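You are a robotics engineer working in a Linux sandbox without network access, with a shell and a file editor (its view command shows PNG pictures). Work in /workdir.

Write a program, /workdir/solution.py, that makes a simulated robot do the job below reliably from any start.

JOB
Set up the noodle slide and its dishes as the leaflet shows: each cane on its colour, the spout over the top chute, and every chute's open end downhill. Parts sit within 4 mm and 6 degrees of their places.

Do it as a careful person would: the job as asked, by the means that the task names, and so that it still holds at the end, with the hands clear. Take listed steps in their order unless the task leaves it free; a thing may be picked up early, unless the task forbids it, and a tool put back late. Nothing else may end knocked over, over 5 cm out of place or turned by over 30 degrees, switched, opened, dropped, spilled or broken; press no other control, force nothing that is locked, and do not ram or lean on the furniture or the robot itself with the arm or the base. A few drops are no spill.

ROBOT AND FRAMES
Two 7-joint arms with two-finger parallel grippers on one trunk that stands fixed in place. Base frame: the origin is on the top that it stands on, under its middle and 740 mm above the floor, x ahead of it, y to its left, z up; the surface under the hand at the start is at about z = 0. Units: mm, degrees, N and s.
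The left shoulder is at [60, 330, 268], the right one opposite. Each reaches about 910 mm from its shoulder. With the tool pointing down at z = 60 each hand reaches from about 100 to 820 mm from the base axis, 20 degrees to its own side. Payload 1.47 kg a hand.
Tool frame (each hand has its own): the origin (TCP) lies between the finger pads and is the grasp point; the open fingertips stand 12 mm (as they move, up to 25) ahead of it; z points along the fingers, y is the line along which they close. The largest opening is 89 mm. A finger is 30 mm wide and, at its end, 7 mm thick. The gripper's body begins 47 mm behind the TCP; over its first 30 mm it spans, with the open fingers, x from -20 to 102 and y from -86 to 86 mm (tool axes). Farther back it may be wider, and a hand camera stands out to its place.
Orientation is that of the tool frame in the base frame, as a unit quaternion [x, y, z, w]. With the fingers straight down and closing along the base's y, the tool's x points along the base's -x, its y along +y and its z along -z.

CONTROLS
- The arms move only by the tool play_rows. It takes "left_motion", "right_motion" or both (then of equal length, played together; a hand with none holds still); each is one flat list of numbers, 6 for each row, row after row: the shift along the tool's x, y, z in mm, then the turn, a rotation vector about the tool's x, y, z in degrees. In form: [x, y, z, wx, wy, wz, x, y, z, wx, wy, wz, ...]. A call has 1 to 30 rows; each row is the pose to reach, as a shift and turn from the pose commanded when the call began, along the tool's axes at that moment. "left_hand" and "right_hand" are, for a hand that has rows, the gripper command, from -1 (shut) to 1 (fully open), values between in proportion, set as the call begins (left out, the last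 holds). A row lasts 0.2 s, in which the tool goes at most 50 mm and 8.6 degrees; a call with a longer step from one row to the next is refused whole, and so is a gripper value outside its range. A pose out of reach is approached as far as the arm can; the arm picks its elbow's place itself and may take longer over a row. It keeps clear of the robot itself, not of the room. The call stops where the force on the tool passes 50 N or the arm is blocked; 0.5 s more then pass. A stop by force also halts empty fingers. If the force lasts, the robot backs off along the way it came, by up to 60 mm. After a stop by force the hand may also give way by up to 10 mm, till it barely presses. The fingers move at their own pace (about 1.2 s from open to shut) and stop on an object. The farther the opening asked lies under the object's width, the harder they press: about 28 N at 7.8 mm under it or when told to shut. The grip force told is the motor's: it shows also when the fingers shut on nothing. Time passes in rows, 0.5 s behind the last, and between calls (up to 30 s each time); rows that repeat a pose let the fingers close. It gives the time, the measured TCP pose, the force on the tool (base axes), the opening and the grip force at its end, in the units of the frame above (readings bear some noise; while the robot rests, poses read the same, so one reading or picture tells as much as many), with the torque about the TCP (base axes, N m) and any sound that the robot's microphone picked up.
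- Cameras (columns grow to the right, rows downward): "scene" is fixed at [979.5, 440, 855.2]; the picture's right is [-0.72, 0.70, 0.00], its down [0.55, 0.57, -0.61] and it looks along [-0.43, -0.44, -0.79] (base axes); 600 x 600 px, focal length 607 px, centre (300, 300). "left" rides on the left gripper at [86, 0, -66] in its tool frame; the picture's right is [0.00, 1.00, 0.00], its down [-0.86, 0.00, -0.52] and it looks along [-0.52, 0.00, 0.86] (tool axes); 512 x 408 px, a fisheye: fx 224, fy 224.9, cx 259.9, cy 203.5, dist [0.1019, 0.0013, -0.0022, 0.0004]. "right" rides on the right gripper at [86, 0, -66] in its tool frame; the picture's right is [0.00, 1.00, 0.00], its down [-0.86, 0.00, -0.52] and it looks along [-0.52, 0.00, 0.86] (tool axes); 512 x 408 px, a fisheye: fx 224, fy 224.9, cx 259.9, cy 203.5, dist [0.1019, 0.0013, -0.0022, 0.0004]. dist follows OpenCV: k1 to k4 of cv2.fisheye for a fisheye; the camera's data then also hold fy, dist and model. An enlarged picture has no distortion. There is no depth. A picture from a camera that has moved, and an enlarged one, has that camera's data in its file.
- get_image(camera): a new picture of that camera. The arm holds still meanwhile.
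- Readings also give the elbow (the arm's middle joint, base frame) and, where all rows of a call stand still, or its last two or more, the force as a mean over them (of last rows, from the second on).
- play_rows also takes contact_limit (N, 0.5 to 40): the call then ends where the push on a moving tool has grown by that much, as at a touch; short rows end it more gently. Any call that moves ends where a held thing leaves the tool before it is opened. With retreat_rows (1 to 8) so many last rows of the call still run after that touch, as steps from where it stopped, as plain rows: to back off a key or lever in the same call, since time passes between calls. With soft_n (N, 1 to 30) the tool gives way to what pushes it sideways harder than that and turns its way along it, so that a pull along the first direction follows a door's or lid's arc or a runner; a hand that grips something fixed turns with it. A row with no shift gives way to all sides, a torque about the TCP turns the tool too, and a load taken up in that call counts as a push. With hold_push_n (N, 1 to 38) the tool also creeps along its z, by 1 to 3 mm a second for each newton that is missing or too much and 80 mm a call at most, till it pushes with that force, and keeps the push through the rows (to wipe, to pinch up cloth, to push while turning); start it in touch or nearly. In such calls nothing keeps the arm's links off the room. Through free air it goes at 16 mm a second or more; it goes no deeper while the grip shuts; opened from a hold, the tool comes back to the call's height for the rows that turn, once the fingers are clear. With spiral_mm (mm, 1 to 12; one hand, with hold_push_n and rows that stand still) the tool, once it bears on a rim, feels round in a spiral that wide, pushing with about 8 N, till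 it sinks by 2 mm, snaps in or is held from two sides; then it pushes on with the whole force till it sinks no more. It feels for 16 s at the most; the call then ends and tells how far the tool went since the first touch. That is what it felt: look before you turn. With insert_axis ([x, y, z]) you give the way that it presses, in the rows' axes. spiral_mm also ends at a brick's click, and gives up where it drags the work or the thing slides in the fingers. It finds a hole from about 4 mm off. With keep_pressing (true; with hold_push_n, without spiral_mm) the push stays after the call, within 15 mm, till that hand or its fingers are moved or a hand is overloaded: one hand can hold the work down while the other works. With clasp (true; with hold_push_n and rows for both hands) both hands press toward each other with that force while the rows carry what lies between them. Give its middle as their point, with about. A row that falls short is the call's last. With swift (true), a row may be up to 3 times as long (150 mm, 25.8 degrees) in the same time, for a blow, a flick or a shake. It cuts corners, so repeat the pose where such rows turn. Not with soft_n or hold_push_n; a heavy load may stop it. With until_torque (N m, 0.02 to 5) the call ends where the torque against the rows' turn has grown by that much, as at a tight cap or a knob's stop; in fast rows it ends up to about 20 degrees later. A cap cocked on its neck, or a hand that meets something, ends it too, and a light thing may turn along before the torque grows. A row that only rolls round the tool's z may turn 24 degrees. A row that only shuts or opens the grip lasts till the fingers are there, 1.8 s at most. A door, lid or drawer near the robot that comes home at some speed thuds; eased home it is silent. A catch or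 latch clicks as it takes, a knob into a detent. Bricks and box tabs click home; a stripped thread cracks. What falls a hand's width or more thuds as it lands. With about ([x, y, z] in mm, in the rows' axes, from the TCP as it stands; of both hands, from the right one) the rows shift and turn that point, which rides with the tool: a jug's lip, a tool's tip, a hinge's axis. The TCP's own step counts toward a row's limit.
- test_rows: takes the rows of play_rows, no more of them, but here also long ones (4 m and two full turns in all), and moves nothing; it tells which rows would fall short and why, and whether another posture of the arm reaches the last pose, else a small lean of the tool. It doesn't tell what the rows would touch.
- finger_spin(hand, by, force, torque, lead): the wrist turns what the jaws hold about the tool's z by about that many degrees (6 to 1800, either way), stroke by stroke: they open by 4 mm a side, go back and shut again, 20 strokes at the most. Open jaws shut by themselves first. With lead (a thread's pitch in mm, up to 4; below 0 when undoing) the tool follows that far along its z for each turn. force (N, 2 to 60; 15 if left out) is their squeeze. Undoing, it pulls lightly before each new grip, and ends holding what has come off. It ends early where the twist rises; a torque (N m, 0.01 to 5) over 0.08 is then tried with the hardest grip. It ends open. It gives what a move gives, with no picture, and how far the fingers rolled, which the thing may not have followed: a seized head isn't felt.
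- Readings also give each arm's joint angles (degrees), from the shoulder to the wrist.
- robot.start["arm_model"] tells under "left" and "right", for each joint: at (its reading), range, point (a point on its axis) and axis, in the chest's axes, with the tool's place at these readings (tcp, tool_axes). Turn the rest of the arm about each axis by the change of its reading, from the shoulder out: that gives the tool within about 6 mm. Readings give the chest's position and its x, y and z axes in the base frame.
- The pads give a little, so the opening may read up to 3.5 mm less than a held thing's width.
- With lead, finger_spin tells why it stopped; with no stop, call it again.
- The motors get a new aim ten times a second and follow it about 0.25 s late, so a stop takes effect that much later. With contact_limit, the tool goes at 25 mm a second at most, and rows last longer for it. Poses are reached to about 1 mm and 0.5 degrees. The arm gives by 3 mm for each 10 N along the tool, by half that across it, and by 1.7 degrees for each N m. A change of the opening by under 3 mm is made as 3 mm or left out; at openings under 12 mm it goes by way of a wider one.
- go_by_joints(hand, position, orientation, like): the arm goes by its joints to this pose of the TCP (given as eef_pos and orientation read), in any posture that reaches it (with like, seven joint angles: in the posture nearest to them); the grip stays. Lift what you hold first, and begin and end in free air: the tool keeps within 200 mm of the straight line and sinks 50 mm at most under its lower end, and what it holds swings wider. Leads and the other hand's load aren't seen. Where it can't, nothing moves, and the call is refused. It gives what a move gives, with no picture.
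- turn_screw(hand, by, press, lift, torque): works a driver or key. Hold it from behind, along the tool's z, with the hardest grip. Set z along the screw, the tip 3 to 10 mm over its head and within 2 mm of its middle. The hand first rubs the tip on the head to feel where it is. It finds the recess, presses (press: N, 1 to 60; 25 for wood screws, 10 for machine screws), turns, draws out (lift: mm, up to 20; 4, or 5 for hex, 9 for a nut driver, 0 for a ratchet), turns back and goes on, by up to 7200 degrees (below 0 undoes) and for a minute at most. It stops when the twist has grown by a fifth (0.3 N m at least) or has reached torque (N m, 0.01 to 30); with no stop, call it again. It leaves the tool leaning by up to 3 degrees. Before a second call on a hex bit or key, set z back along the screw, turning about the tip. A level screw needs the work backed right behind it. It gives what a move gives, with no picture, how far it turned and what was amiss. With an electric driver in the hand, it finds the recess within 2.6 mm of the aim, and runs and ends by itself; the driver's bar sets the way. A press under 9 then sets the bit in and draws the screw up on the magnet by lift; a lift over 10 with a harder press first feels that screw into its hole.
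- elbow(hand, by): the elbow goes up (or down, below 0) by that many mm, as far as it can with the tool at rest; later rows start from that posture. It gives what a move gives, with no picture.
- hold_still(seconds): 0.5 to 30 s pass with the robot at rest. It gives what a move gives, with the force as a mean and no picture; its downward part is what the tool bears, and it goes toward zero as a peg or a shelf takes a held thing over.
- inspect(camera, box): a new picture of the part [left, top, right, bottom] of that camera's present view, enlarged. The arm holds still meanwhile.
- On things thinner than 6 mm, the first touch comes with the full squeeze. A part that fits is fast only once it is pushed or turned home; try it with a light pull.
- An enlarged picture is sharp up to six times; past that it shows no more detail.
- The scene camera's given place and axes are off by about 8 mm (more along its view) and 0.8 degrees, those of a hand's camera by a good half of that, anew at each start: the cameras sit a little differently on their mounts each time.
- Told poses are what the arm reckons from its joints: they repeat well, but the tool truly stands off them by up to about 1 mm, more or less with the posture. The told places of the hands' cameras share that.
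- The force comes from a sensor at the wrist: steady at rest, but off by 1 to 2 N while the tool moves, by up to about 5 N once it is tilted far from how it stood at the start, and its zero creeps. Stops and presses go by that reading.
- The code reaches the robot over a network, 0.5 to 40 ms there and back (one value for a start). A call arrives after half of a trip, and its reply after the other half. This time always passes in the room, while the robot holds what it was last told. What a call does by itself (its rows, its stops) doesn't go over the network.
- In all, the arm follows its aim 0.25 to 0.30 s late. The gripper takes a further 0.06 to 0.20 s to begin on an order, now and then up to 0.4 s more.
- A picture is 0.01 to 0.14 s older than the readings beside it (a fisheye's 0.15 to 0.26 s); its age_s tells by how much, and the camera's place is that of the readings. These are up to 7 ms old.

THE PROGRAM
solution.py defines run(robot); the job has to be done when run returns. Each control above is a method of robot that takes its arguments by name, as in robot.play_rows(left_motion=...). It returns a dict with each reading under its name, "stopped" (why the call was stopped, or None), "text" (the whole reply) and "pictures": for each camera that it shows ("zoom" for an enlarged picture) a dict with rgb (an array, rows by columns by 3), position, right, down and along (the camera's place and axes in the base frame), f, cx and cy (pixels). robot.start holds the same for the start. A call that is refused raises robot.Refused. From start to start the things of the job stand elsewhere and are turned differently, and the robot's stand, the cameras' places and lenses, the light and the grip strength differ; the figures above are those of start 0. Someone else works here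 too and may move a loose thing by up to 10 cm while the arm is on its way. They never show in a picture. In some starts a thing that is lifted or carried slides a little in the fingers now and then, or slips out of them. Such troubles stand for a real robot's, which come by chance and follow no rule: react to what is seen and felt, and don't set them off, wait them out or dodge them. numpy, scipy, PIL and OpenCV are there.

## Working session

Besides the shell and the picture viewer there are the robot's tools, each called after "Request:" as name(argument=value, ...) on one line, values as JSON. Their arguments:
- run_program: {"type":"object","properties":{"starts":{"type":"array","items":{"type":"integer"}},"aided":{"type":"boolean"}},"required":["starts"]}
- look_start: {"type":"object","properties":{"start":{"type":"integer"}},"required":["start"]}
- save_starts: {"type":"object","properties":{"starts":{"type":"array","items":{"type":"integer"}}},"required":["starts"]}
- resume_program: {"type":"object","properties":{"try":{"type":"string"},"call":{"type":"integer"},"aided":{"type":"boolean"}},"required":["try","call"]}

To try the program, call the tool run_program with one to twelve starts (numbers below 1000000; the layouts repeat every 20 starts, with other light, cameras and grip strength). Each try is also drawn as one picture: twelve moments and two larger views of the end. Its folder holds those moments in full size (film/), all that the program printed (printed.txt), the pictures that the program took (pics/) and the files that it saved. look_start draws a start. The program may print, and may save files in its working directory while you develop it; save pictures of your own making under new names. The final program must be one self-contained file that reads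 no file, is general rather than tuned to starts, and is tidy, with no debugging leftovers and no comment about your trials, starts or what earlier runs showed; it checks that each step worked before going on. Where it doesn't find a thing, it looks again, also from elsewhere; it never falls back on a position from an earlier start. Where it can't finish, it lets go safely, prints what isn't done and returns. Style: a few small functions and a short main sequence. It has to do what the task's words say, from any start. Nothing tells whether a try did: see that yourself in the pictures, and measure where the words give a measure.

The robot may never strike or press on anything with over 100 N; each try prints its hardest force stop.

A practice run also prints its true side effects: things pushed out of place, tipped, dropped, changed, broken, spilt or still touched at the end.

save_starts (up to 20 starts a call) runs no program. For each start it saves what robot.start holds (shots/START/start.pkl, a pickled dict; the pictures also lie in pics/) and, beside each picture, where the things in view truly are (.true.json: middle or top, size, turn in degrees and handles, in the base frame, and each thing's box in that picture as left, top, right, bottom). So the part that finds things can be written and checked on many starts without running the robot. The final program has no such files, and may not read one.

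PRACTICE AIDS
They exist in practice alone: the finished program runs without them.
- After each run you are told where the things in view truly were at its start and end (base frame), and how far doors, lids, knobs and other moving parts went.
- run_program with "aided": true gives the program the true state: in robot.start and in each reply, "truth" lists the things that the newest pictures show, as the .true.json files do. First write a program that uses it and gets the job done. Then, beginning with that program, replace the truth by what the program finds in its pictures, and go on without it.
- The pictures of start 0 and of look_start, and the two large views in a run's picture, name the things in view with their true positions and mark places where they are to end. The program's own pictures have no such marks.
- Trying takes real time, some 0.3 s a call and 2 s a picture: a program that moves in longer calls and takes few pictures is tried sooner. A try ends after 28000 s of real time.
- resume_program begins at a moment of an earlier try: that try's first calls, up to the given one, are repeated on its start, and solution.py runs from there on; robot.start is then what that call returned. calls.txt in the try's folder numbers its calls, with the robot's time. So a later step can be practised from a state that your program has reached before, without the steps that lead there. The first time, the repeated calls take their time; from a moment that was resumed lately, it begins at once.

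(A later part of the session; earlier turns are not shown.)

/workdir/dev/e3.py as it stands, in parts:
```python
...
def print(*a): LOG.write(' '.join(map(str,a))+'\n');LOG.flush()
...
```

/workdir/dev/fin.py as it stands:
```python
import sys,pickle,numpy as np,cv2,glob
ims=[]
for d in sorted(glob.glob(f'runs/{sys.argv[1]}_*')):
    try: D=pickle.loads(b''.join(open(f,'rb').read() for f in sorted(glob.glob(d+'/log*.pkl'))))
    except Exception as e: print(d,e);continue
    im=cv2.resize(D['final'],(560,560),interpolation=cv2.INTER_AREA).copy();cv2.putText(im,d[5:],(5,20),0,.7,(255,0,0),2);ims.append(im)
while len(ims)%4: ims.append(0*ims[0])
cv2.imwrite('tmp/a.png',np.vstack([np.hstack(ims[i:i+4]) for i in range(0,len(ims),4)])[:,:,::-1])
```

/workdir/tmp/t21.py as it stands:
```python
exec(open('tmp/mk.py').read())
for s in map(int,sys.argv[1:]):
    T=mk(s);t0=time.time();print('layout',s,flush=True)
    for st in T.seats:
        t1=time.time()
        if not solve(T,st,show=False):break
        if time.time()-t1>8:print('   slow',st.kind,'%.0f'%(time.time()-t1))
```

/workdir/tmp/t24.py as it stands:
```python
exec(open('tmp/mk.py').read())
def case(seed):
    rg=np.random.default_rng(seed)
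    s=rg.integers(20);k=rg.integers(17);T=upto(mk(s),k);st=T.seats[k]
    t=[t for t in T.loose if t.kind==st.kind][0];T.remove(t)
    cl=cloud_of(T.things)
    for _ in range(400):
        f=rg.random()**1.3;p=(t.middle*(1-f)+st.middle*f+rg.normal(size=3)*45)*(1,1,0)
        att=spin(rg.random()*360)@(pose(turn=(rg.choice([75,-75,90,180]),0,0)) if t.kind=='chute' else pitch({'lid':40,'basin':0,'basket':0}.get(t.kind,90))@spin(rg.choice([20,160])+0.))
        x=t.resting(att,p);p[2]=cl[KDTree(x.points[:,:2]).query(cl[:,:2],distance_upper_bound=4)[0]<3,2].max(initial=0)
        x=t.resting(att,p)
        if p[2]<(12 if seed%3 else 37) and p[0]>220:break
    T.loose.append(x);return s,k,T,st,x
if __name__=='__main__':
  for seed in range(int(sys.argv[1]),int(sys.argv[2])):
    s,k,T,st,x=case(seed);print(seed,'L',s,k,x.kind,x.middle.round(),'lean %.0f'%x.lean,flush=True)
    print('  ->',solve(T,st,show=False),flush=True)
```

```bash
cd /workdir && cat lq; ./lq 030_start125 660 800 1 | cut -c1-200 | head -150
```

```text
#!/bin/bash
# lq RUN a b : compact events
./lg $1 $2 $3 400 | grep -v 'go_by_joints\|^>> study\|= study' | sed -E 's/= plan_move.*PLAN/PLAN/; s/ (te|true-est) (\[[^]]*\]) tilt ([0-9]+) yaw [-0-9.]+/ te\2/g; s/ el [0-9]+ \[[^]]*\]//; s/(= sink).*->/\1/; s/(>> advance s[0-9]+ call [0-9]+ <[a-z ]+).*/\1/' | if [ -z "$4" ]; then grep -v '^ [0-9]'; else cat; fi | cut -c1-190
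 = base s283 v212 moved [-0.02, 0.03, -0.06] 0.75 0.48 0.80 0.82 0.83 0.32 0.81 0.44 0.38 0.83 0.75 0.65 0.65 0.66 0.64 0.73 0.71
>> advance s284 call 770 <spout 
 PLAN right <spout [300.1 -294.9 19.1 6.2 57 -6.1] > w 12/34 seatc 0 src [298.8 -306.9 37.4 1.7 15.2 -96.2] roll 266 dst [486.1 -396.3 44.4 -16.8 0 -0] roll 172
 771 1247.20 r 1 right_hand [330.2 -519.8 359.9 0 -0 94.9] F [0.1 0 -0.1] w 34.0 
 776 1256.60 r 7 [296.5 -319.1 83.3 1.5 15.3 -96.2] F [0.3 -0.6 0.4] w 34.0 
 = pin_down s287-288 <spout [300.5 -295.1 20.9 5.9 57 -5.9] > v214,v215 3 -> 0.69
 780 1259.90 r 2 [300.6 -319.7 85.8 -0.5 14.8 -96.7] F [0 -0.2 0.1] w 34.0 
 781 1262.70 r 11 cl [300.2 -307.3 39.2 -0.5 14.8 -96.7] F [-0.1 -0.4 -0.2] w 34.0 
 = pin_down s289-290 <spout [301.5 -293.5 20.2 5 57.1 -5] > v216 3 -> 0.74
 784 1265.30 r 1 right_hand [300.1 -307.2 39.2 -0.5 14.8 -96.7] F [0.1 -0.5 -0.1] w 12.0 
 785 1267.10 r 6 [300 -307.2 63.3 -0.5 14.8 -96.7] F [0.5 -0.3 -0.2] w 12.0 
 786 1271.00 r 10 [366.5 -339.4 162.8 -6.5 9.8 -62.5] F [0.4 -0.3 -0.1] w 12.0 
 787 1273.60 r 10 [486.7 -395.6 163.5 -17 0 0] F [0.6 -0.4 -0.1] w 12.0 
 788 1274.90 r 4 [485.7 -396.2 104 -16.9 -0 -0] F [0.4 -0.1 0] w 12.0 
 789 1276.50 r 5 cl [486 -396.1 92.5 -16.8 -0 -0] F [0.2 -0.2 0] w 12.0 
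 = align s291-292 <spout [467.3 -396.5 73.5 -57.2 2 88.6] > v217,v218 3 -> 0.80
 793 1280.50 r 2 [492.2 -395.6 93.7 -16.7 -0.4 2.2] F [0.3 -0.1 -0.2] w 12.0 
 = align s293-294 <spout [477.9 -396.5 76.9 -57.3 -1.8 92] > v219,v220 6 -> 0.81
 797 1284.30 r 2 [488.3 -396.2 91.2 -18.1 0.2 0.4] F [0.4 -0.2 0] w 12.0 
 = align s295-296 <spout [469.3 -396.6 72.7 -57.1 2.3 88.8] > v221,v222 9 -> 0.76
 801 1288.20 r 2 [492.6 -394.8 93.4 -16.3 -0.3 2.4] F [0.4 -0.4 -0.1] w 12.0 
 = align s297-298 <spout [475.7 -395.6 75.2 -57.3 -0.9 91.1] > v223,v224 3 -> 0.83
 805 1292.00 r 2 [490.9 -396.1 84.5 -17.2 -0.2 1.7] F [0.5 -0.4 -0.1] w 12.0 
 806 1298.50 r 30 cl [492 -395.9 42.2 -17.2 -0.2 1.7] F [1.5 -0.5 3.7] w 12.0 
 807 1299.70 r 3 cl [493.7 -396.6 39.8 -16.8 -0.1 1.2] F [3.9 -0.9 7.1] w 11.5 
 = sink True
 808 1301.50 r 1 right_hand [493.3 -396.5 39.6 -16.9 -0 1.1] F [0.3 -0.2 0.5] w 34.0 
 809 1303.00 r 5 [503.8 -395.9 81.1 -17.2 0.1 1.2] F [0.1 -0.2 -0.2] w 34.0 
 = align s301-302 <spout [473.6 -395 27.3 -57.3 -0.6 90.3] > v225,v226 -> 0.81
>> recheck s303 call 812 <spout [476.7 -397.1 21.8 -57.3 0.3 90.1] >
 813 1307.60 r 5 [504 -395.3 263.5 -17.2 0.1 1.2] F [0.4 -0.3 -0.3] w 33.6 
 816 1312.40 r 1 right_hand [562.8 -432.3 334.1 -14.8 23.8 69.8] F [0.4 -0.1 0.2] w 88.8 
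 = pin_down s305-306 <spout [475.1 -395 27 -57.3 -0.9 90.6] > v227,v228,v229,v230,v231 -> 0.75
 + <spout [475.1 -395 27 -57.3 -0.9 90.6] > loose
 = base s308 v232 moved [0.02, -0.0, 0.01] 0.75 0.49 0.80 0.82 0.83 0.32 0.81 0.44 0.38 0.83 0.75 0.64 0.65 0.67 0.64 0.74 0.71
>> advance s309 call 838 <spout 
 PLAN right <spout [475.1 -395 27 -57.3 -0.9 90.6] > w 42/64 seatc 0 src [424.6 -401.1 45.8 37.5 12 -11.5] roll 137 dst [507.9 -141.1 234.2 -37.6 22.7 -31.2] roll 242
 839 1343.50 r 1 right_hand [330.3 -519 359.7 0 -0.2 94.9] F [0.7 0 0] w 64.0 
 843 1349.80 r 7 [393.7 -411.8 80.4 37.6 11.9 -11.4] F [0.4 -0.5 0] w 64.0 
 = pin_down s312-313 <spout [474.9 -395.2 27.1 -57.3 -0.6 90] > v234,v235 3 -> 0.76
 847 1353.10 r 2 [392.4 -411.4 79.7 38 11.9 -12.2] F [0.7 -0.2 0.2] w 64.0 
 848 1355.80 r 11 cl [424 -400.8 44.9 38 11.8 -12.2] F [0.3 -0.5 0.1] w 64.0 
 = pin_down s314-315 <spout [475.5 -394.8 25.6 -57.3 -0.7 90.3] > v236 3 -> 0.76
 851 1359.20 r 1 right_hand [423.8 -400.7 44.9 38 11.8 -12.2] F [0 -0.4 0.3] w 42.0 
 852 1361.00 r 6 [423.8 -400.6 68.6 38 11.8 -12.1] F [0.7 -0.2 -0.1] w 42.0 
 853 1364.70 r elbow hand by [424.2 -400.2 69.1 38 11.9 -12.2] F [0.5 0 -0.2] w 42.0 
 854 1367.30 r 10 [491.3 -361.9 222.2 23.4 18 -11.4] F [0.3 -0.3 0.1] w 42.0 
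 855 1368.60 r 10 [554.5 -322.3 234 6.6 22.3 -13.4] F [0.9 0.3 -0.3] w 42.0 right hand out of reach, approached as far as the arm can=row 3 (row 3: joint 3, 7 at its end (1 is at the shoulde
 miss False [26 -133.5 -27.4] [-0.7 -42.8 6.4]
>> put_back s316 call 855 PLAN right <spout [475.1 -395 27 -57.3 -0.9 90.6] > w 42/64 seatc 0 src [424.6 -401.1 45.8 37.5 12 -11.5] roll 137 dst [507.9 -141.1 234.2 -37.6 22.7 -31.2] roll 24
 856 1369.50 r elbow hand by [554.4 -322.6 234 6.6 22.4 -13.4] F [0.9 0.1 0.1] w 42.0 right hand out of reach, approached as far as the arm can=row 1
 857 1372.00 r 9 [423.4 -400.4 94 37.1 11.9 -11.5] F [0.5 0.4 0] w 42.0 
 858 1378.00 r 30 cl [423.8 -400.8 45.6 37.2 11.9 -11.5] F [0.4 0.1 0.3] w 42.0 stopped in row 28 touch
 859 1379.20 r 1 right_hand [423.8 -400.7 45.6 37.2 11.9 -11.5] F [0.5 0.1 0.5] w 64.0 
 860 1380.80 r 5 [392.9 -411.1 80.7 37.1 11.8 -11.6] F [0.7 0 0.5] w 64.0 
>> recheck s317 call 860 <spout [474.1 -394.8 26.5 -57.3 -0.8 90.6] >
 861 1382.60 r 5 [392.3 -410.8 263.2 37.4 11.7 -9.9] F [0.6 0.2 0.3] w 64.0 
 865 1391.60 r 1 right_hand [559.2 -431 334.3 -14.7 23.6 69.9] F [0.8 0 0.3] w 88.8 
 = pin_down s319-320 <spout [474.1 -395.4 26.9 -57.3 -0.6 90] > v237,v238,v239,v240,v241 -> 0.74
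 + <spout [474.1 -395.4 26.9 -57.3 -0.6 90] > loose
!! advance the right arm did not get through
 = base s322 v242 moved [-0.08, -0.0, 0.01] 0.76 0.48 0.80 0.82 0.83 0.34 0.82 0.44 0.38 0.83 0.75 0.64 0.65 0.67 0.64 0.73 0.71
>> advance s323 call 887 <spout 
 PLAN right <spout [474.1 -395.4 26.9 -57.3 -0.6 90] > w 42/64 seatc 4 src [428.7 -395.8 46.1 30.1 0.3 0.6] roll 161 dst [500.3 -148.6 228.9 -24.1 43.4 -61] roll 263
 888 1424.00 r 1 right_hand [330.2 -519.2 359.9 -0 0.2 94.9] F [0.9 0 0.5] w 64.0 
 892 1430.50 r 7 [403.6 -396.4 87 30.3 0.6 0.8] F [0.9 0.1 0] w 64.0 
 = pin_down s326-327 <spout [474.3 -395.2 27.6 -57.2 -0.5 89.8] > v244,v245 3 -> 0.73
 896 1434.00 r 2 [402.9 -395.4 86.8 30.6 -0.1 0.5] F [1.1 0.1 0.3] w 64.0 
 897 1436.70 r 11 cl [429.3 -395.3 45.6 30.8 0 0.6] F [1.1 0.1 0.3] w 64.0 
 = pin_down s328-329 <spout [474.1 -395.5 25.1 -57.3 0.2 89.6] > v246 3 -> 0.77
 900 1439.90 r 1 right_hand [428.8 -395.4 45.9 30.8 0 0.6] F [0 0.4 0.8] w 40.7 
 901 1441.60 r 6 [429 -394.9 70.3 30.8 0.1 0.7] F [0.7 0.1 -0.1] w 40.7 
 902 1445.50 r 10 [470.5 -348.4 207.2 20.2 13.5 -17.3] F [0.8 0.3 0.2] w 40.7 
 903 1448.10 r 10 [511.4 -218.4 246.4 -10.7 38 -39.4] F [1 0.1 0.9] w 40.7 
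 904 1449.60 r 5 [500.7 -149.5 264.6 -23.8 43.5 -61.5] F [0.8 0 0.4] w 40.7 
 905 1451.20 r 5 cl [500.3 -148.7 252.7 -23.9 43.4 -61.4] F [1.1 0.3 0.3] w 40.7 
 = align s330-331 <spout [489.3 -130.2 207.5 1.7 -0.3 44.9] > v247,v248 3 -> 0.61
 909 1456.80 r 2 [500.4 -148.7 245.5 -22.9 43.3 -59] F [0.9 0 0.5] w 40.7 
 910 1460.20 r 17 cl [500.6 -148.3 230.2 -22.9 43.3 -59] F [1.1 0.1 1.3] w 40.7 stopped in row 14 touch
 = sink True
 911 1461.30 r 1 right_hand [500.6 -148.3 230.1 -22.9 43.3 -59] F [1.1 0.2 0.6] w 64.0 
 912 1463.10 r 6 [519.4 -184.9 255.3 -22.9 43.3 -59] F [1 0.1 0.2] w 64.0 
 = align s334-335 <spout [489.7 -129.9 184.6 -0.7 0.3 42.9] > v249,v250 -> 0.62
>> recheck s336 call 915 <spout [490.9 -130 184.4 -0.1 -0.1 44.9] >
 916 1468.20 r 1 [518.6 -184.6 277.1 -23 43.2 -59.1] F [1.1 -0.3 0.3] w 64.0 
 922 1477.50 r 1 right_hand [521.2 -196.4 344.5 -11.8 30.5 162.3] F [1.4 0 0.7] w 88.8 
 = pin_down s338-339 <spout [491.5 -130.7 184.6 -0.1 -0.6 46.1] > v251,v252,v253 -> 0.62
 + <spout [491.5 -130.7 184.6 -0.1 -0.6 46.1] > loose
```

```bash
cd /workdir && ./py dev/fin.py 030 && cp tmp/a.png tmp/fin030.png
```

```text
(no output)
```

View /workdir/tmp/fin030.png

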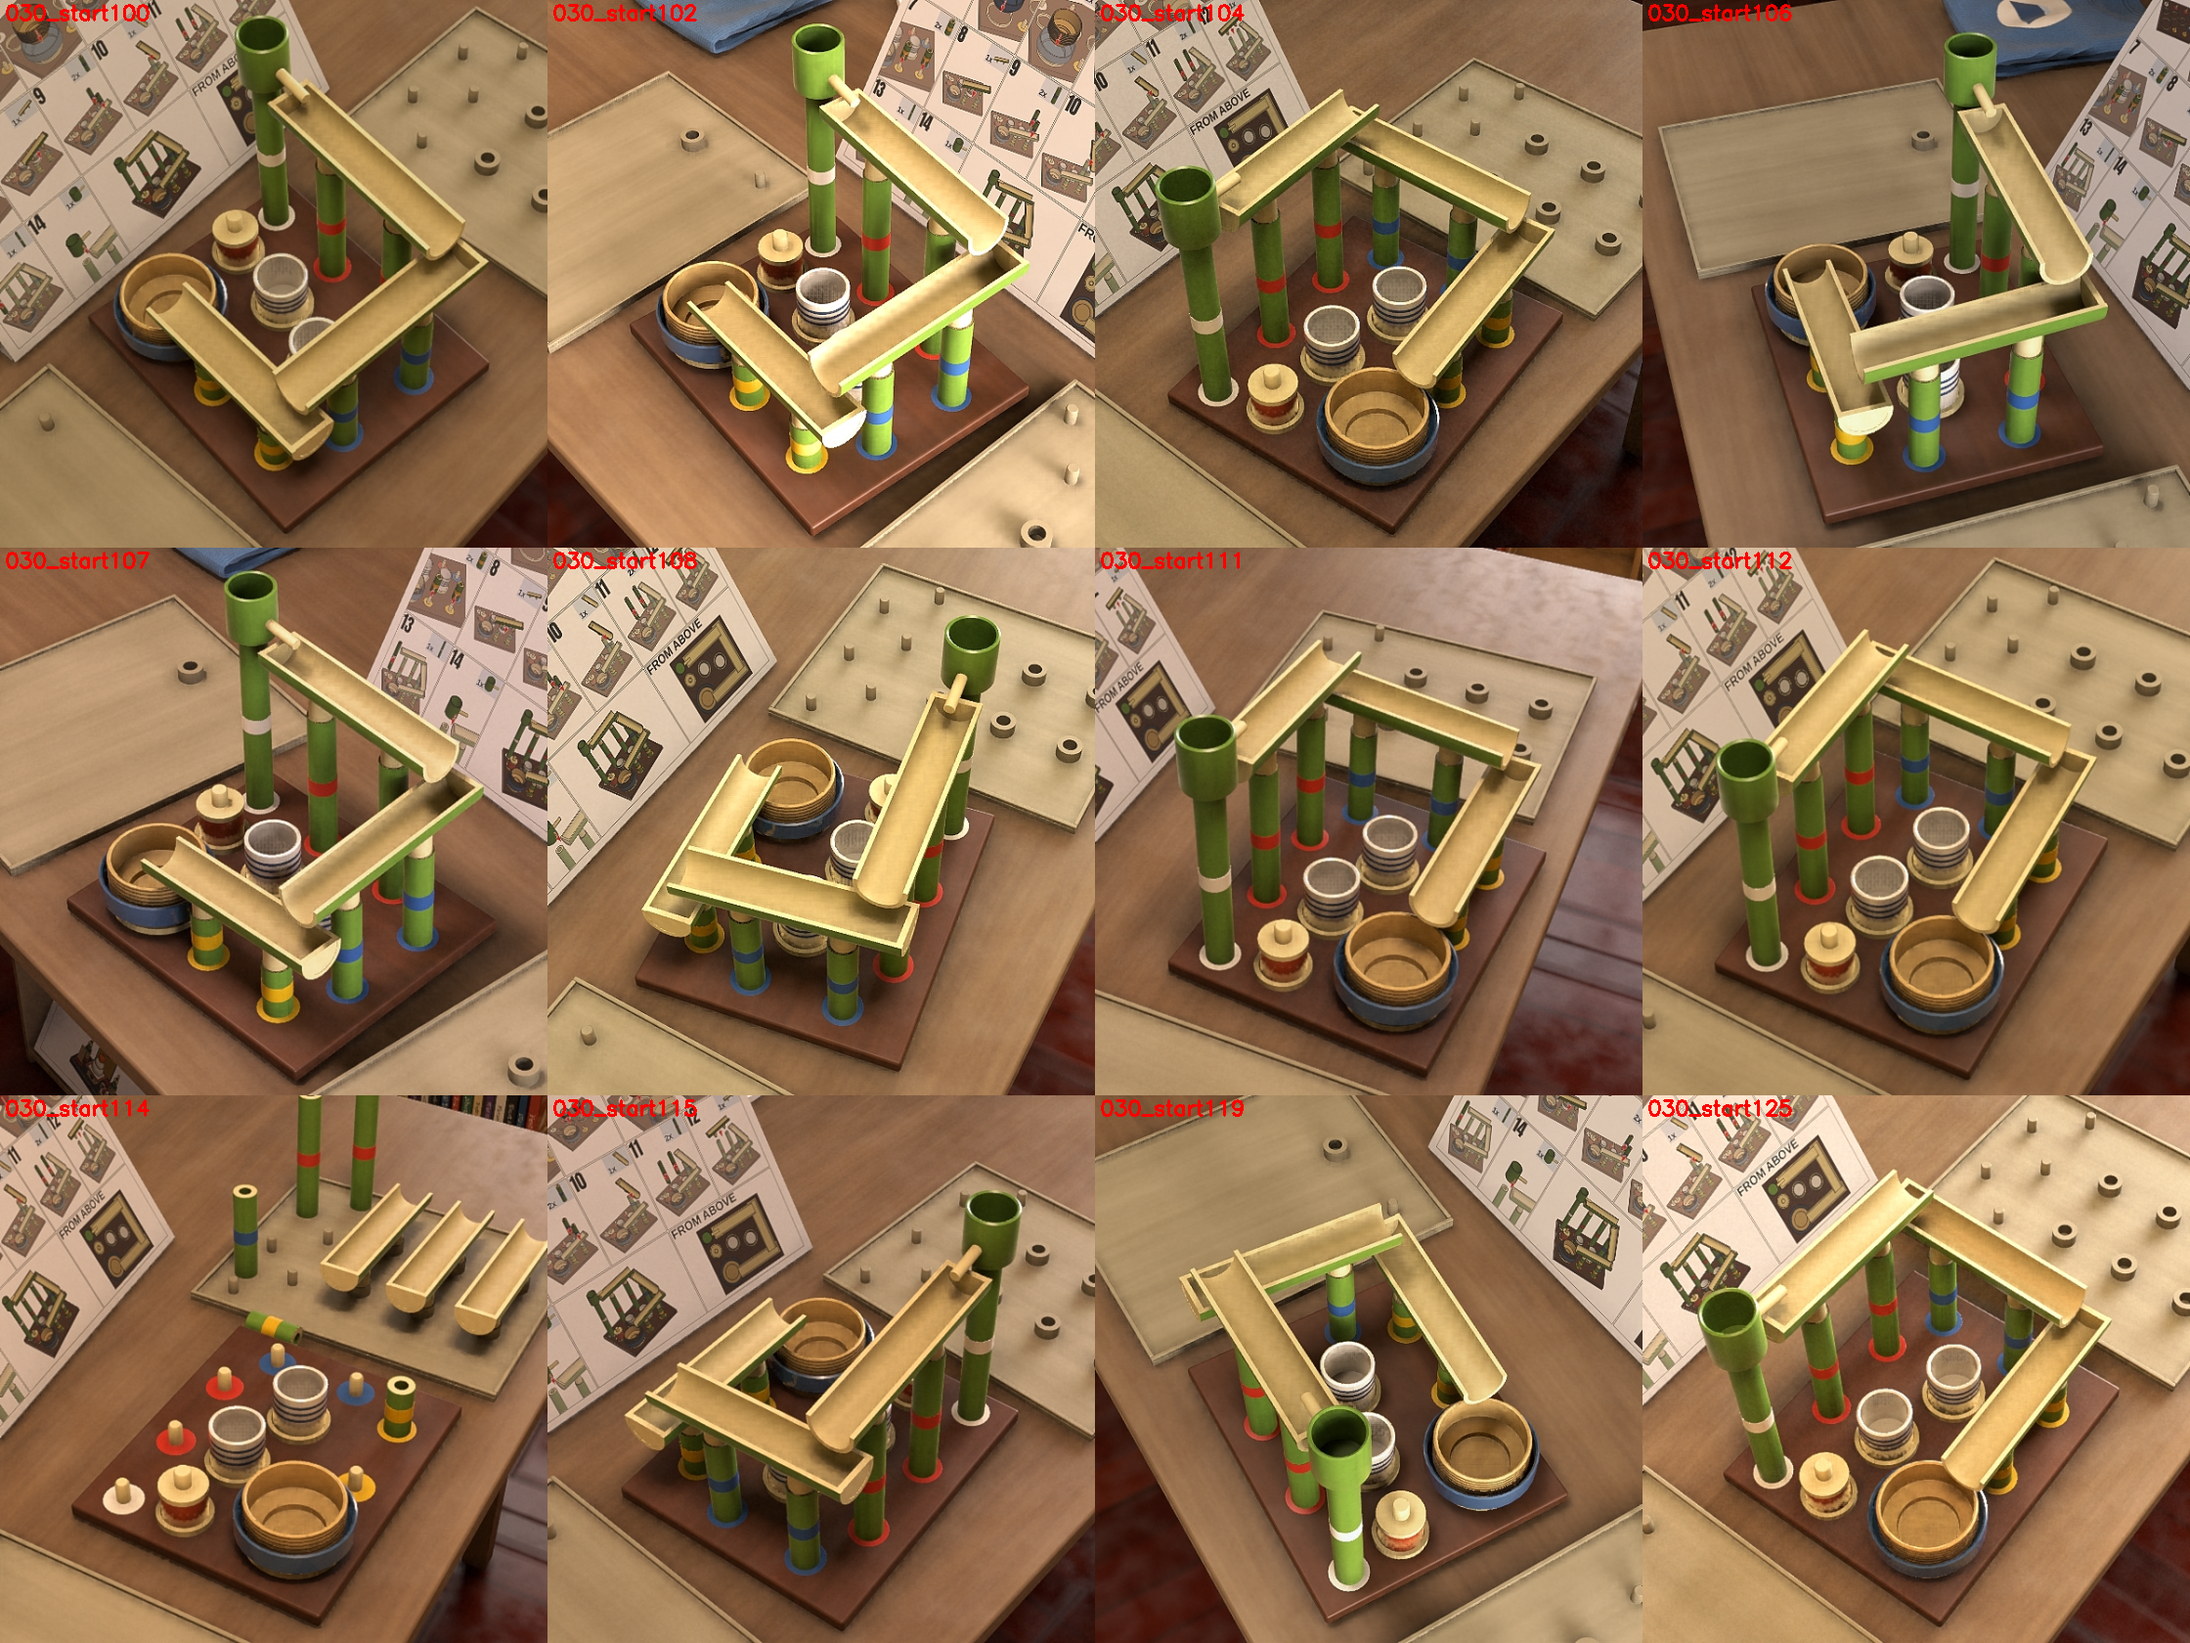

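```bash
cd /workdir && ./lq 030_start125 135 330 | cut -c1-170 | head -70; cat dev/fin2.py; cat dev/meas.py
```

```text
 = base s31 v40 moved [0.01, 0.37, -0.05] 0.73 0.85
>> advance s32 call 166 <basket 
 PLAN right <basket [628.3 -394 5.2 0.1 0.4 -85.9] > w 80/89 seatc 0 src [628.4 -393.7 53.9 -0.1 -0.4 77.8] roll 96 dst [631 -96.6 67.7 0 -0 105.2] roll 97
 = pin_down s35-36 <basket [628.1 -393.5 5.2 0.2 0.5 -87.5] > v43,v44 3 -> 0.70
 = pin_down s37-38 <basket [629.2 -392.6 7 0.4 0.8 -84.8] > v45 3 -> 0.63
 = align s39-40 <basket [630.5 -96.5 56 0.6 -0.1 -56.2] > v46,v47 3 -> 0.78
 = sink True
 = align s43-44 <basket [630.1 -95.9 23.1 2.4 -1.7 -53.9] > v48,v49 -> 0.69
>> recheck s45 call 192 <basket [631.5 -96.6 19.6 -0.1 -0.1 -56.2] >
 = pin_down s47-48 <basket [630.6 -96.2 17.8 0.2 -0.2 -57.9] > v50,v51,v52 -> 0.81
 + <basket [630.6 -96.2 17.8 0.2 -0.2 -57.9] > BUILT [-0.6 -0.1 -1.2 0.3 0 -0]
 = base s50 v53 moved [-0.16, -0.02, -0.1] 0.75 0.50 0.81
>> advance s51 call 207 <cup 
 PLAN right <cup [505.7 -319.3 6.2 -0 0.5 -89.5] > w 46/68 seatc 0 src [505.7 -319 46.5 0 -0.5 -43.4] roll 225 dst [548.8 -49.7 56.3 0 -0 140.5] roll 69
 = pin_down s54-55 <cup [505.4 -319.1 5.8 0.6 0.2 -86.2] > v56,v57 3 -> 0.84
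 = pin_down s56-57 <cup [505.9 -318.7 6.1 0.8 -0.4 -91] > v58 3 -> 0.80
 = align s58-59 <cup [548.1 -49.6 35.3 1 0.3 95.6] > v59,v60 3 -> 0.78
 = sink True
 = align s62-63 <cup [549.1 -49.5 16.2 0.3 -0.1 95.4] > v61,v62 -> 0.81
 + <cup [549.1 -49.5 16.2 0.3 -0.1 95.4] > BUILT [0.1 -0.3 0.2 -0.1 -0.3 -0]
 = base s64 v63 moved [0.06, -0.03, 0.06] 0.76 0.51 0.82 0.83
>> advance s65 call 243 <cup 
 PLAN right <cup [519.9 -228.2 6.1 0.2 0.7 -93.3] > w 46/68 seatc 0 src [520.1 -227.7 46.4 -0.2 -0.7 -33.9] roll 227 dst [567.3 20.8 56.3 0 -0 117.1] roll 98
 = pin_down s68-69 <cup [519.3 -228.1 6 1.4 0.6 -96.9] > v66,v67 3 -> 0.87
 = pin_down s70-71 <cup [519.9 -227.5 6 0.8 0.1 -98.1] > v68 3 -> 0.82
 = align s72-73 <cup [566.4 20.4 34.7 1.1 -0.2 59.8] > v69,v70 3 -> 0.78
 = sink True
 = align s76-77 <cup [567.4 21 16 -0.1 0 61.7] > v71,v72 -> 0.80
 + <cup [567.4 21 16 -0.1 0 61.7] > BUILT [0.2 -0 0 -0 0.1 0]
 = base s78 v73 moved [-0.02, -0.03, -0.05] 0.75 0.51 0.82 0.82 0.81
>> advance s79 call 277 <pot 
 PLAN right <pot [545.4 -396.2 6.8 -2.7 0.1 -91.6] > w 38/60 seatc 0 src [543.6 -396.2 46.1 2.7 -0.1 -106.3] roll 278 dst [543.4 -119.8 55.3 0 -0 43.3] roll 160
 = pin_down s82-83 <pot [544.9 -396.4 6.8 -2 -0.4 -89.6] > v76,v77 3 -> 0.60
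 = pin_down s84-85 <pot [561.5 -397 9.6 -22 -6.5 -97.1] > v78 3 -> 0.10
>> recheck s86 call 292 <pot [545.4 -396.2 6.8 -2.7 0.1 -91.6] >
 = pin_down s88-89 <pot [533.1 -390.7 34.8 3.1 -0.2 87.7] > v79,v80,v81 -> 0.03
!! advance the fingers did not get hold of it
 = base s91 v82 moved [0.0, -0.01, 0.0] 0.74 0.51 0.83 0.82 0.82
>> search s92 call 323 v85,v86,v87,v88 [544.7 -396.2 0] 150
 + <pot [617.6 -349.1 4.3 -0.4 2.4 173.2] > loose
>> advance s93 call 323 <pot 
 PLAN right <pot [617.6 -349.1 4.3 -0.4 2.4 173.2] > w 38/60 seatc 0 src [617.3 -347.4 43.6 0.4 -2.4 -81.4] roll 261 dst [543.4 -119.8 55.3 0 -0 44.5] roll 159
 = pin_down s96-97 <pot [617 -348.3 5.8 0.6 2.1 173.9] > v89,v90 3 -> 0.55
 = pin_down s98-99 <pot [617.4 -347.9 5.1 0.5 2.1 172] > v91 3 -> 0.56
 = align s100-101 <pot [542.8 -120.2 34 -1 -0.2 -62.4] > v92,v93 3 -> 0.70
 = sink True
 = align s104-105 <pot [542.1 -120.8 12.9 -0.1 -0.2 -60.6] > v94,v95 -> 0.73
>> recheck s106 call 349 <pot [543.9 -119.4 17.1 0 -0.1 -62.4] >
 = pin_down s108-109 <pot [543.8 -119.2 14.9 0.6 0.8 -67] > v96,v97,v98 -> 0.68
 + <pot [543.8 -119.2 14.9 0.6 0.8 -67] > BUILT [-0.4 0.6 -1.1 -0.5 0.8 0]
 = base s111 v99 moved [0.02, 0.03, 0.01] 0.75 0.51 0.82 0.81 0.83 0.62
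>> advance s112 call 368 <lid 
 PLAN right <lid [449.1 -396.2 5.6 0.2 0.1 -90.2] > w 14/36 seatc 0 src [449.3 -396.1 46.6 -0.2 -0.1 48.2] roll 122 dst [543.4 -119.7 82 0 -0 119.2] roll 84
 = pin_down s115-116 <lid [449.4 -395.9 5.4 -0.4 0.1 -87.8] > v102,v103 3 -> 0.81
 = pin_down s117-118 <lid [449.8 -395.7 5.9 -0.4 0.2 -91.6] > v104 3 -> 0.85
 = align s119-120 <lid [542.4 -119.5 60.5 -0.4 0.1 -22.5] > v105,v106 3 -> 0.72
 = sink False
import sys,json,numpy as np,cv2,glob,re
ims=[]
for d in sorted(glob.glob(f'runs/{sys.argv[1]}_*')):
    fs=sorted(glob.glob(d+'/pics/*_zoom.json'),key=lambda f:int(re.search(r'(\d+)_zoom',f)[1]))
    scene=[f for f in fs if json.load(open(f))['position'][2]>700]
    f=scene[-1] if len(sys.argv)<3 else fs[-int(sys.argv[2])]
    im=cv2.imread(f[:-4]+'png');s=500/max(im.shape[:2]);im=cv2.resize(im,None,fx=s,fy=s,interpolation=cv2.INTER_AREA)
    c=np.zeros((500,500,3),np.uint8);c[:im.shape[0],:im.shape[1]]=im[:500,:500]
    cv2.putText(c,d[5:],(5,20),0,.7,(0,0,255),2);ims.append(c)
while len(ims)%4: ims.append(0*ims[0])
cv2.imwrite('tmp/a.png',np.vstack([np.hstack(ims[i:i+4]) for i in range(0,len(ims),4)]))
# independent end measurement from the last four pictures of a final-build try
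import sys,json,re,glob,pickle,numpy as np,cv2
sys.path.insert(0,'/workdir')
from solution import *
np.set_printoptions(precision=1,suppress=True,linewidth=250)
B=json.loads(sys.argv[2])
class Cam:
    def __init__(s): s.mount=Offset();s.cream=np.float32([0.35,-0.1])
ims=[]
for st,(x,y,yaw) in B.items():
    d=f'runs/{sys.argv[1]}_start{st}'
    fs=sorted(glob.glob(d+'/pics/*_zoom.json'),key=lambda f:int(re.search(r'(\d+)_zoom',f)[1]))[-4:]
    views=[]
    at=pose((x,y,0))@spin(yaw)
    whole=Thing('base',at,Shape([s.moved(t) for k,t in [('base',np.eye(4))]+[(s.kind,s.seat) for s in STEPS[:-2]] for s in SHAPES[k].solids],3.5))
    for f in fs:
        p=json.load(open(f));p['rgb']=cv2.imread(f[:-4]+'png')[:,:,::-1].copy()
        v=View(p,Cam(),[]);w=whole.copy()
        home_in(w,[v],[],(10,10,10,1,1,1),(8,5,3,2,1));fit([w],[v],{w:(9,9,9,2,2,2)},[])
        v.mount.pose=inv(v.told)@at@inv(w.pose)@v.told
        views.append(v)
    T=[Thing('base',at)]+[Seat(s.kind,at@s.seat,s.depth,s.kind not in KEYED) for s in STEPS]
    S=[t.copy() for t in T]
    fit(S[:-2],views,{v.offset:(3,3,3,.5,.5,.5) for v in views},S,(3,2,1.5,1,.8))
    out=[]
    for i in(-2,-1):
        fit([S[i]],views,{S[i]:(4,4,4,4,4,15 if i==-1 else 0)},S,(4,3,2,1.5,1,.8))
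        out+= [S[i].kind,'%.1f mm'%norm(S[i].middle-T[i].middle),as_row(inv(T[i].goal(S[i].pose))@S[i].pose)[3:],'score %.2f'%match(S[i],views,S)[0]]
    print(st,*out,'| whole',' '.join('%.2f'%match(whole,[v],[])[0] for v in views))
```

```bash
cd /workdir && ./lq 030_start125 800 900 | cut -c1-200 | tail -32; nproc; (timeout 500 ./py tmp/t21.py 0 1 2 3 4 5 6 7 8 9 > tmp/o1.txt 2>&1 & timeout 500 ./py tmp/t21.py 10 11 12 13 14 15 16 17 18 19 > tmp/o2.txt 2>&1 & timeout 500 ./py tmp/t24.py 100 112 > tmp/o3.txt 2>&1; wait); cat tmp/o1.txt tmp/o2.txt tmp/o3.txt | cut -c1-160
```

```text
 = base s341 v254 moved [0.03, 0.02, -0.03] 0.76 0.48 0.79 0.82 0.83 0.32 0.82 0.42 0.38 0.83 0.75 0.65 0.65 0.66 0.63 0.74 0.71
>> advance s342 call 933 <spout 
 PLAN right <spout [491.5 -130.7 184.6 -0.1 -0.6 46.1] > w 42/64 seatc 0 src [491.4 -131.3 237.4 0.1 0.6 49] roll 156 dst [490.3 -130.6 236.8 0 -0 94] roll 111
 = pin_down s345-346 <spout [491.1 -131 183.7 0.2 -0.1 46.6] > v256,v257 3 -> 0.66
 = pin_down s347-348 <spout [491.3 -130.7 184.3 0.2 0 45.7] > v258 3 -> 0.73
 = align s349-350 <spout [489.6 -131.3 207.5 -0.3 -0 89.5] > v259,v260 3 -> 0.72
 = sink True
 = align s353-354 <spout [490.4 -130.7 185.7 0.2 1.3 90.8] > v261,v262 -> 0.76
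 + <spout [490.4 -130.7 185.7 0.2 1.3 90.8] > BUILT [-0.2 -0 1.7 1.3 -0.2 -0.4]
 = base s355 v263 moved [0.06, -0.01, 0.05] 0.75 0.48 0.80 0.82 0.83 0.32 0.81 0.44 0.38 0.83 0.76 0.66 0.65 0.67 0.64 0.73 0.71 0.57
>> review s356 call 961 
 = pin_down s357-358 <basket [630.6 -96.2 19.5 0 0.1 92.3] > v264,v265,v266,v267 -> 0.82
 = pin_down s359-360 <cup [549.1 -49.1 16.3 0.1 -0.2 90.2] > v264,v265,v266,v267 -> 0.83
 = pin_down s361-362 <cup [567.1 21.6 15.8 0.5 -0.3 95.4] > v264,v265,v266,v267 -> 0.85
 = pin_down s363-364 <lid [543 -120 41 0.1 0.2 91.2] > v264,v265,v266,v267 -> 0.85
 = pin_down s365-366 <chute [644 18.5 54.1 0.5 0.1 -88.9] > v264,v265,v266,v267 -> 0.79
 = pin_down s367-368 <chute [551.5 79.8 99 -0.2 1.2 1.2] > v264,v265,v266,v267 -> 0.67
 = pin_down s369-370 <chute [488.6 -12.6 144 -0.8 -0.3 91.1] > v264,v265,v266,v267 -> 0.79
 = pin_down s371-372 <spout [490.2 -130 183.6 0.4 -0.5 91.4] > v264,v265,v266,v267 -> 0.63
END mem 518 leaflet <leaflet [349.2 -27.8 6.4 -0.3 -0.1 -0.3] > real 2762.13
2
layout 0
   slow basket 18
   slow pot 12
   slow chute 8
layout 1
   slow basket 13
   slow pot 8
   slow yellow cane 9
   7s spout right w42/64 c3.5 [246 -319 40 -12 -9] r153 -> [429 -396 47 -12 -12] r131 seat c0 lean 88 e0.9 c0.8 e0.3 c0.0
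   1s spout right w42/64 c4.3 [426 -399 48 32 32] r86 -> [525 -158 240 -2 40] r281 seat c4 lean 0 e2.7 c0.0 e1.8 c0.0
   0s spout right w42/64 c2.2 [524 -138 237 -0 -0] r227 -> [524 -138 237 -0 -0] r141 seat c0 lean 0 e0.0 c0.0 e0.0 c0.0
   slow spout 9
layout 2
   slow basket 10
   slow yellow cane 17
layout 3
   slow basket 9
layout 4
   slow basket 10
layout 5
   slow basket 10
   19s spout right w12/34 c7.5 [301 -306 39 1 16] r265 -> [487 -393 44 -17 0] r172 seat c0 lean 88 e1.1 c1.3 e0.3 c1.0
   1s spout right w42/64 c3.5 [413 -393 43 28 -0] r163 -> [493 -144 245 -2 60] r278 seat c4 lean 0 e4.1 c1.1 e4.0 c0.0
   0s spout right w42/64 c2.2 [493 -130 237 -0 -0] r233 -> [493 -130 237 -0 -0] r124 seat c0 lean 0 e0.0 c0.0 e0.0 c0.0
   slow spout 20
layout 6
   slow basket 10
   slow yellow cane 16
   slow yellow cane 19
layout 7
   slow basket 8
layout 8
   slow basket 10
layout 9
   slow basket 10
layout 10
   slow basket 11
   slow pot 8
   slow chute 10
   slow white cane 22
layout 11
   slow basket 13
   slow pot 10
   slow blue cane 11
layout 12
   slow basket 8
layout 13
   slow basket 11
layout 14
   slow basket 9
   slow yellow cane 10
layout 15
   slow basket 9
   slow yellow cane 9
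   44s spout right w12/34 c7.5 [322 -311 39 -1 16] r256 -> [487 -394 44 -17 0] r172 seat c0 lean 88 e0.6 c1.4 e0.3 c1.0
   2s spout right w42/64 c2.9 [418 -394 43 28 0] r163 -> [608 103 240 49 -24] r80 seat c0 lean 0 e4.1 c1.2 e6.0 c0.0
   slow spout 46
layout 16
   slow basket 9
   slow yellow cane 9
layout 17
   13s spout right w12/22 c8.0 [290 -296 40 -11 11] r224 -> [483 -363 44 -12 -12] r136 seat c0 lean 88 e0.5 c1.2 e0.3 c2.2
   2s spout right w42/64 c3.0 [434 -412 45 9 9] r115 -> [490 -138 241 14 70] r278 seat c4 lean 0 e0.4 c0.7 e6.3 c0.0
   0s spout right w42/64 c2.2 [494 -122 237 -0 0] r286 -> [494 -122 237 -0 -0] r156 seat c0 lean 0 e0.0 c0.0 e0.0 c0.0
   slow spout 16
layout 18
   slow basket 10
   1s spout right w42/64 c4.6 [282 -394 43 -36 9] r180 -> [486 -205 236 -6 49] r92 seat c4 lean 0 e1.6 c0.6 e2.8 c0.0
   0s spout right w42/64 c2.2 [483 -185 237 -0 -0] r174 -> [483 -185 237 0 -0] r87 seat c0 lean 0 e0.0 c0.0 e0.0 c0.0
layout 19
100 L 15 14 chute [629. 180.  39.] lean 180
   15s chute left w20/30 c6.5 [672 174 69 -16 -25] r245 -> [576 312 44 -0 -62] r70 seat c0 lean 88 e1.2 c0.0 e5.2 c2.0
   2s chute left w9/19 c4.0 [616 261 47 0 53] r21 -> [612 -24 194 35 3] r137 seat c4 lean 0 e3.9 c2.9 e1.6 c0.0
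   0s chute right w40/62 c3.8 [633 -22 181 -0 0] r292 -> [633 -22 181 0 -0] r112 seat c0 lean 0 e0.0 c0.0 e0.0 c0.0
  -> 3
101 L 6 16 spout [ 401. -250.   45.] lean 90
  -> 1
102 L 8 2 cup [ 610. -161.   39.] lean 90
  -> 1
103 L 11 5 lid [ 498. -409.   25.] lean 40
  -> 1
104 L 14 14 chute [520. 168.  30.] lean 90
  -> 1
105 L 5 10 blue cane [450. 255.  34.] lean 90
   28s blue cane right w24/46 c4.3 [459 239 55 -19 36] r75 -> [515 -420 72 0 50] r245 seat c6 lean 0 e2.2 c0.0 e2.8 c0.0
   1s blue cane right w24/46 c1.6 [515 -398 88 -0 0] r130 -> [590 84 98 0 0] r36 seat c0 lean 0 e0.0 c0.0 e0.3 c0.0
  -> 2
106 L 10 16 spout [ 423. -230.   42.] lean 90
  -> 1
107 L 2 11 chute [724. 243.  39.] lean 180
  -> 1
108 L 0 14 chute [583. 183.  34.] lean 75
   9s chute left w24/34 c2.9 [662 200 56 -5 -17] r201 -> [569 219 45 -1 10] r102 seat c0 lean 88 e0.3 c0.8 e0.1 c5.5
   2s chute left w9/19 c4.0 [564 301 47 53 -0] r283 -> [551 18 194 4 35] r205 seat c0 lean 0 e3.9 c2.2 e1.8 c0.0
  -> 2
109 L 11 9 blue cane [408. 170.  22.] lean 90
  -> 1
110 L 11 15 white cane [ 434. -254.   22.] lean 90
  -> 1
111 L 9 2 cup [ 510. -136.   45.] lean 90
  -> 1
```

```bash
cd /workdir && ./build final && rm -rf tmp/src_032 && cp -r src tmp/src_032 && cp solution.py tmp/solution_032_final.py && awk 'length>120' solution.py | wc -l && python3 -m pyflakes solution.py 2>&1 | head; python3 -c "import solution; print('ok')"; grep -n "open(\|pickle\|imwrite\|truth\|_log\|print(" solution.py; sed -n 1,40p solution.py
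```

```text
1768 solution.py
0
python3.13: No module named pyflakes
ok
1746:            print(f"{what}: {setback}")
1768:    print("Not done: " + ", ".join(seat.kind for seat in table.empty) if table.empty else "The noodle slide is set up.")
"""Sets up the noodle slide and its dishes, in the order of the leaflet.

Every thing has a small solid model. The models are matched to the pictures to
find the things and to calibrate the cameras, and they keep the hands clear.
Poses are 4 x 4 matrices in the base frame; units are mm, degrees and N.
"""
import heapq
import itertools
from collections import Counter, defaultdict, namedtuple
from contextlib import suppress
from functools import cached_property, lru_cache

import cv2
import numpy as np
from numpy.linalg import inv, norm
from scipy.optimize import least_squares
from scipy.spatial import KDTree
from scipy.spatial.transform import Rotation


# ---------------------------------------------------------------- geometry

def unit(v):
    return np.asarray(v, float) / (norm(v, axis=-1, keepdims=True) + 1e-12)


def pose(shift=(0, 0, 0), turn=(0, 0, 0)):
    """The pose with this position and rotation vector."""
    matrix = np.eye(4)
    matrix[:3, :3] = cv2.Rodrigues(np.radians(np.asarray(turn, float)))[0]
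    matrix[:3, 3] = shift
    return matrix


def spin(angle):
    return pose(turn=(0, 0, angle))


def pitch(angle):
    return pose(turn=(0, angle, 0))
```

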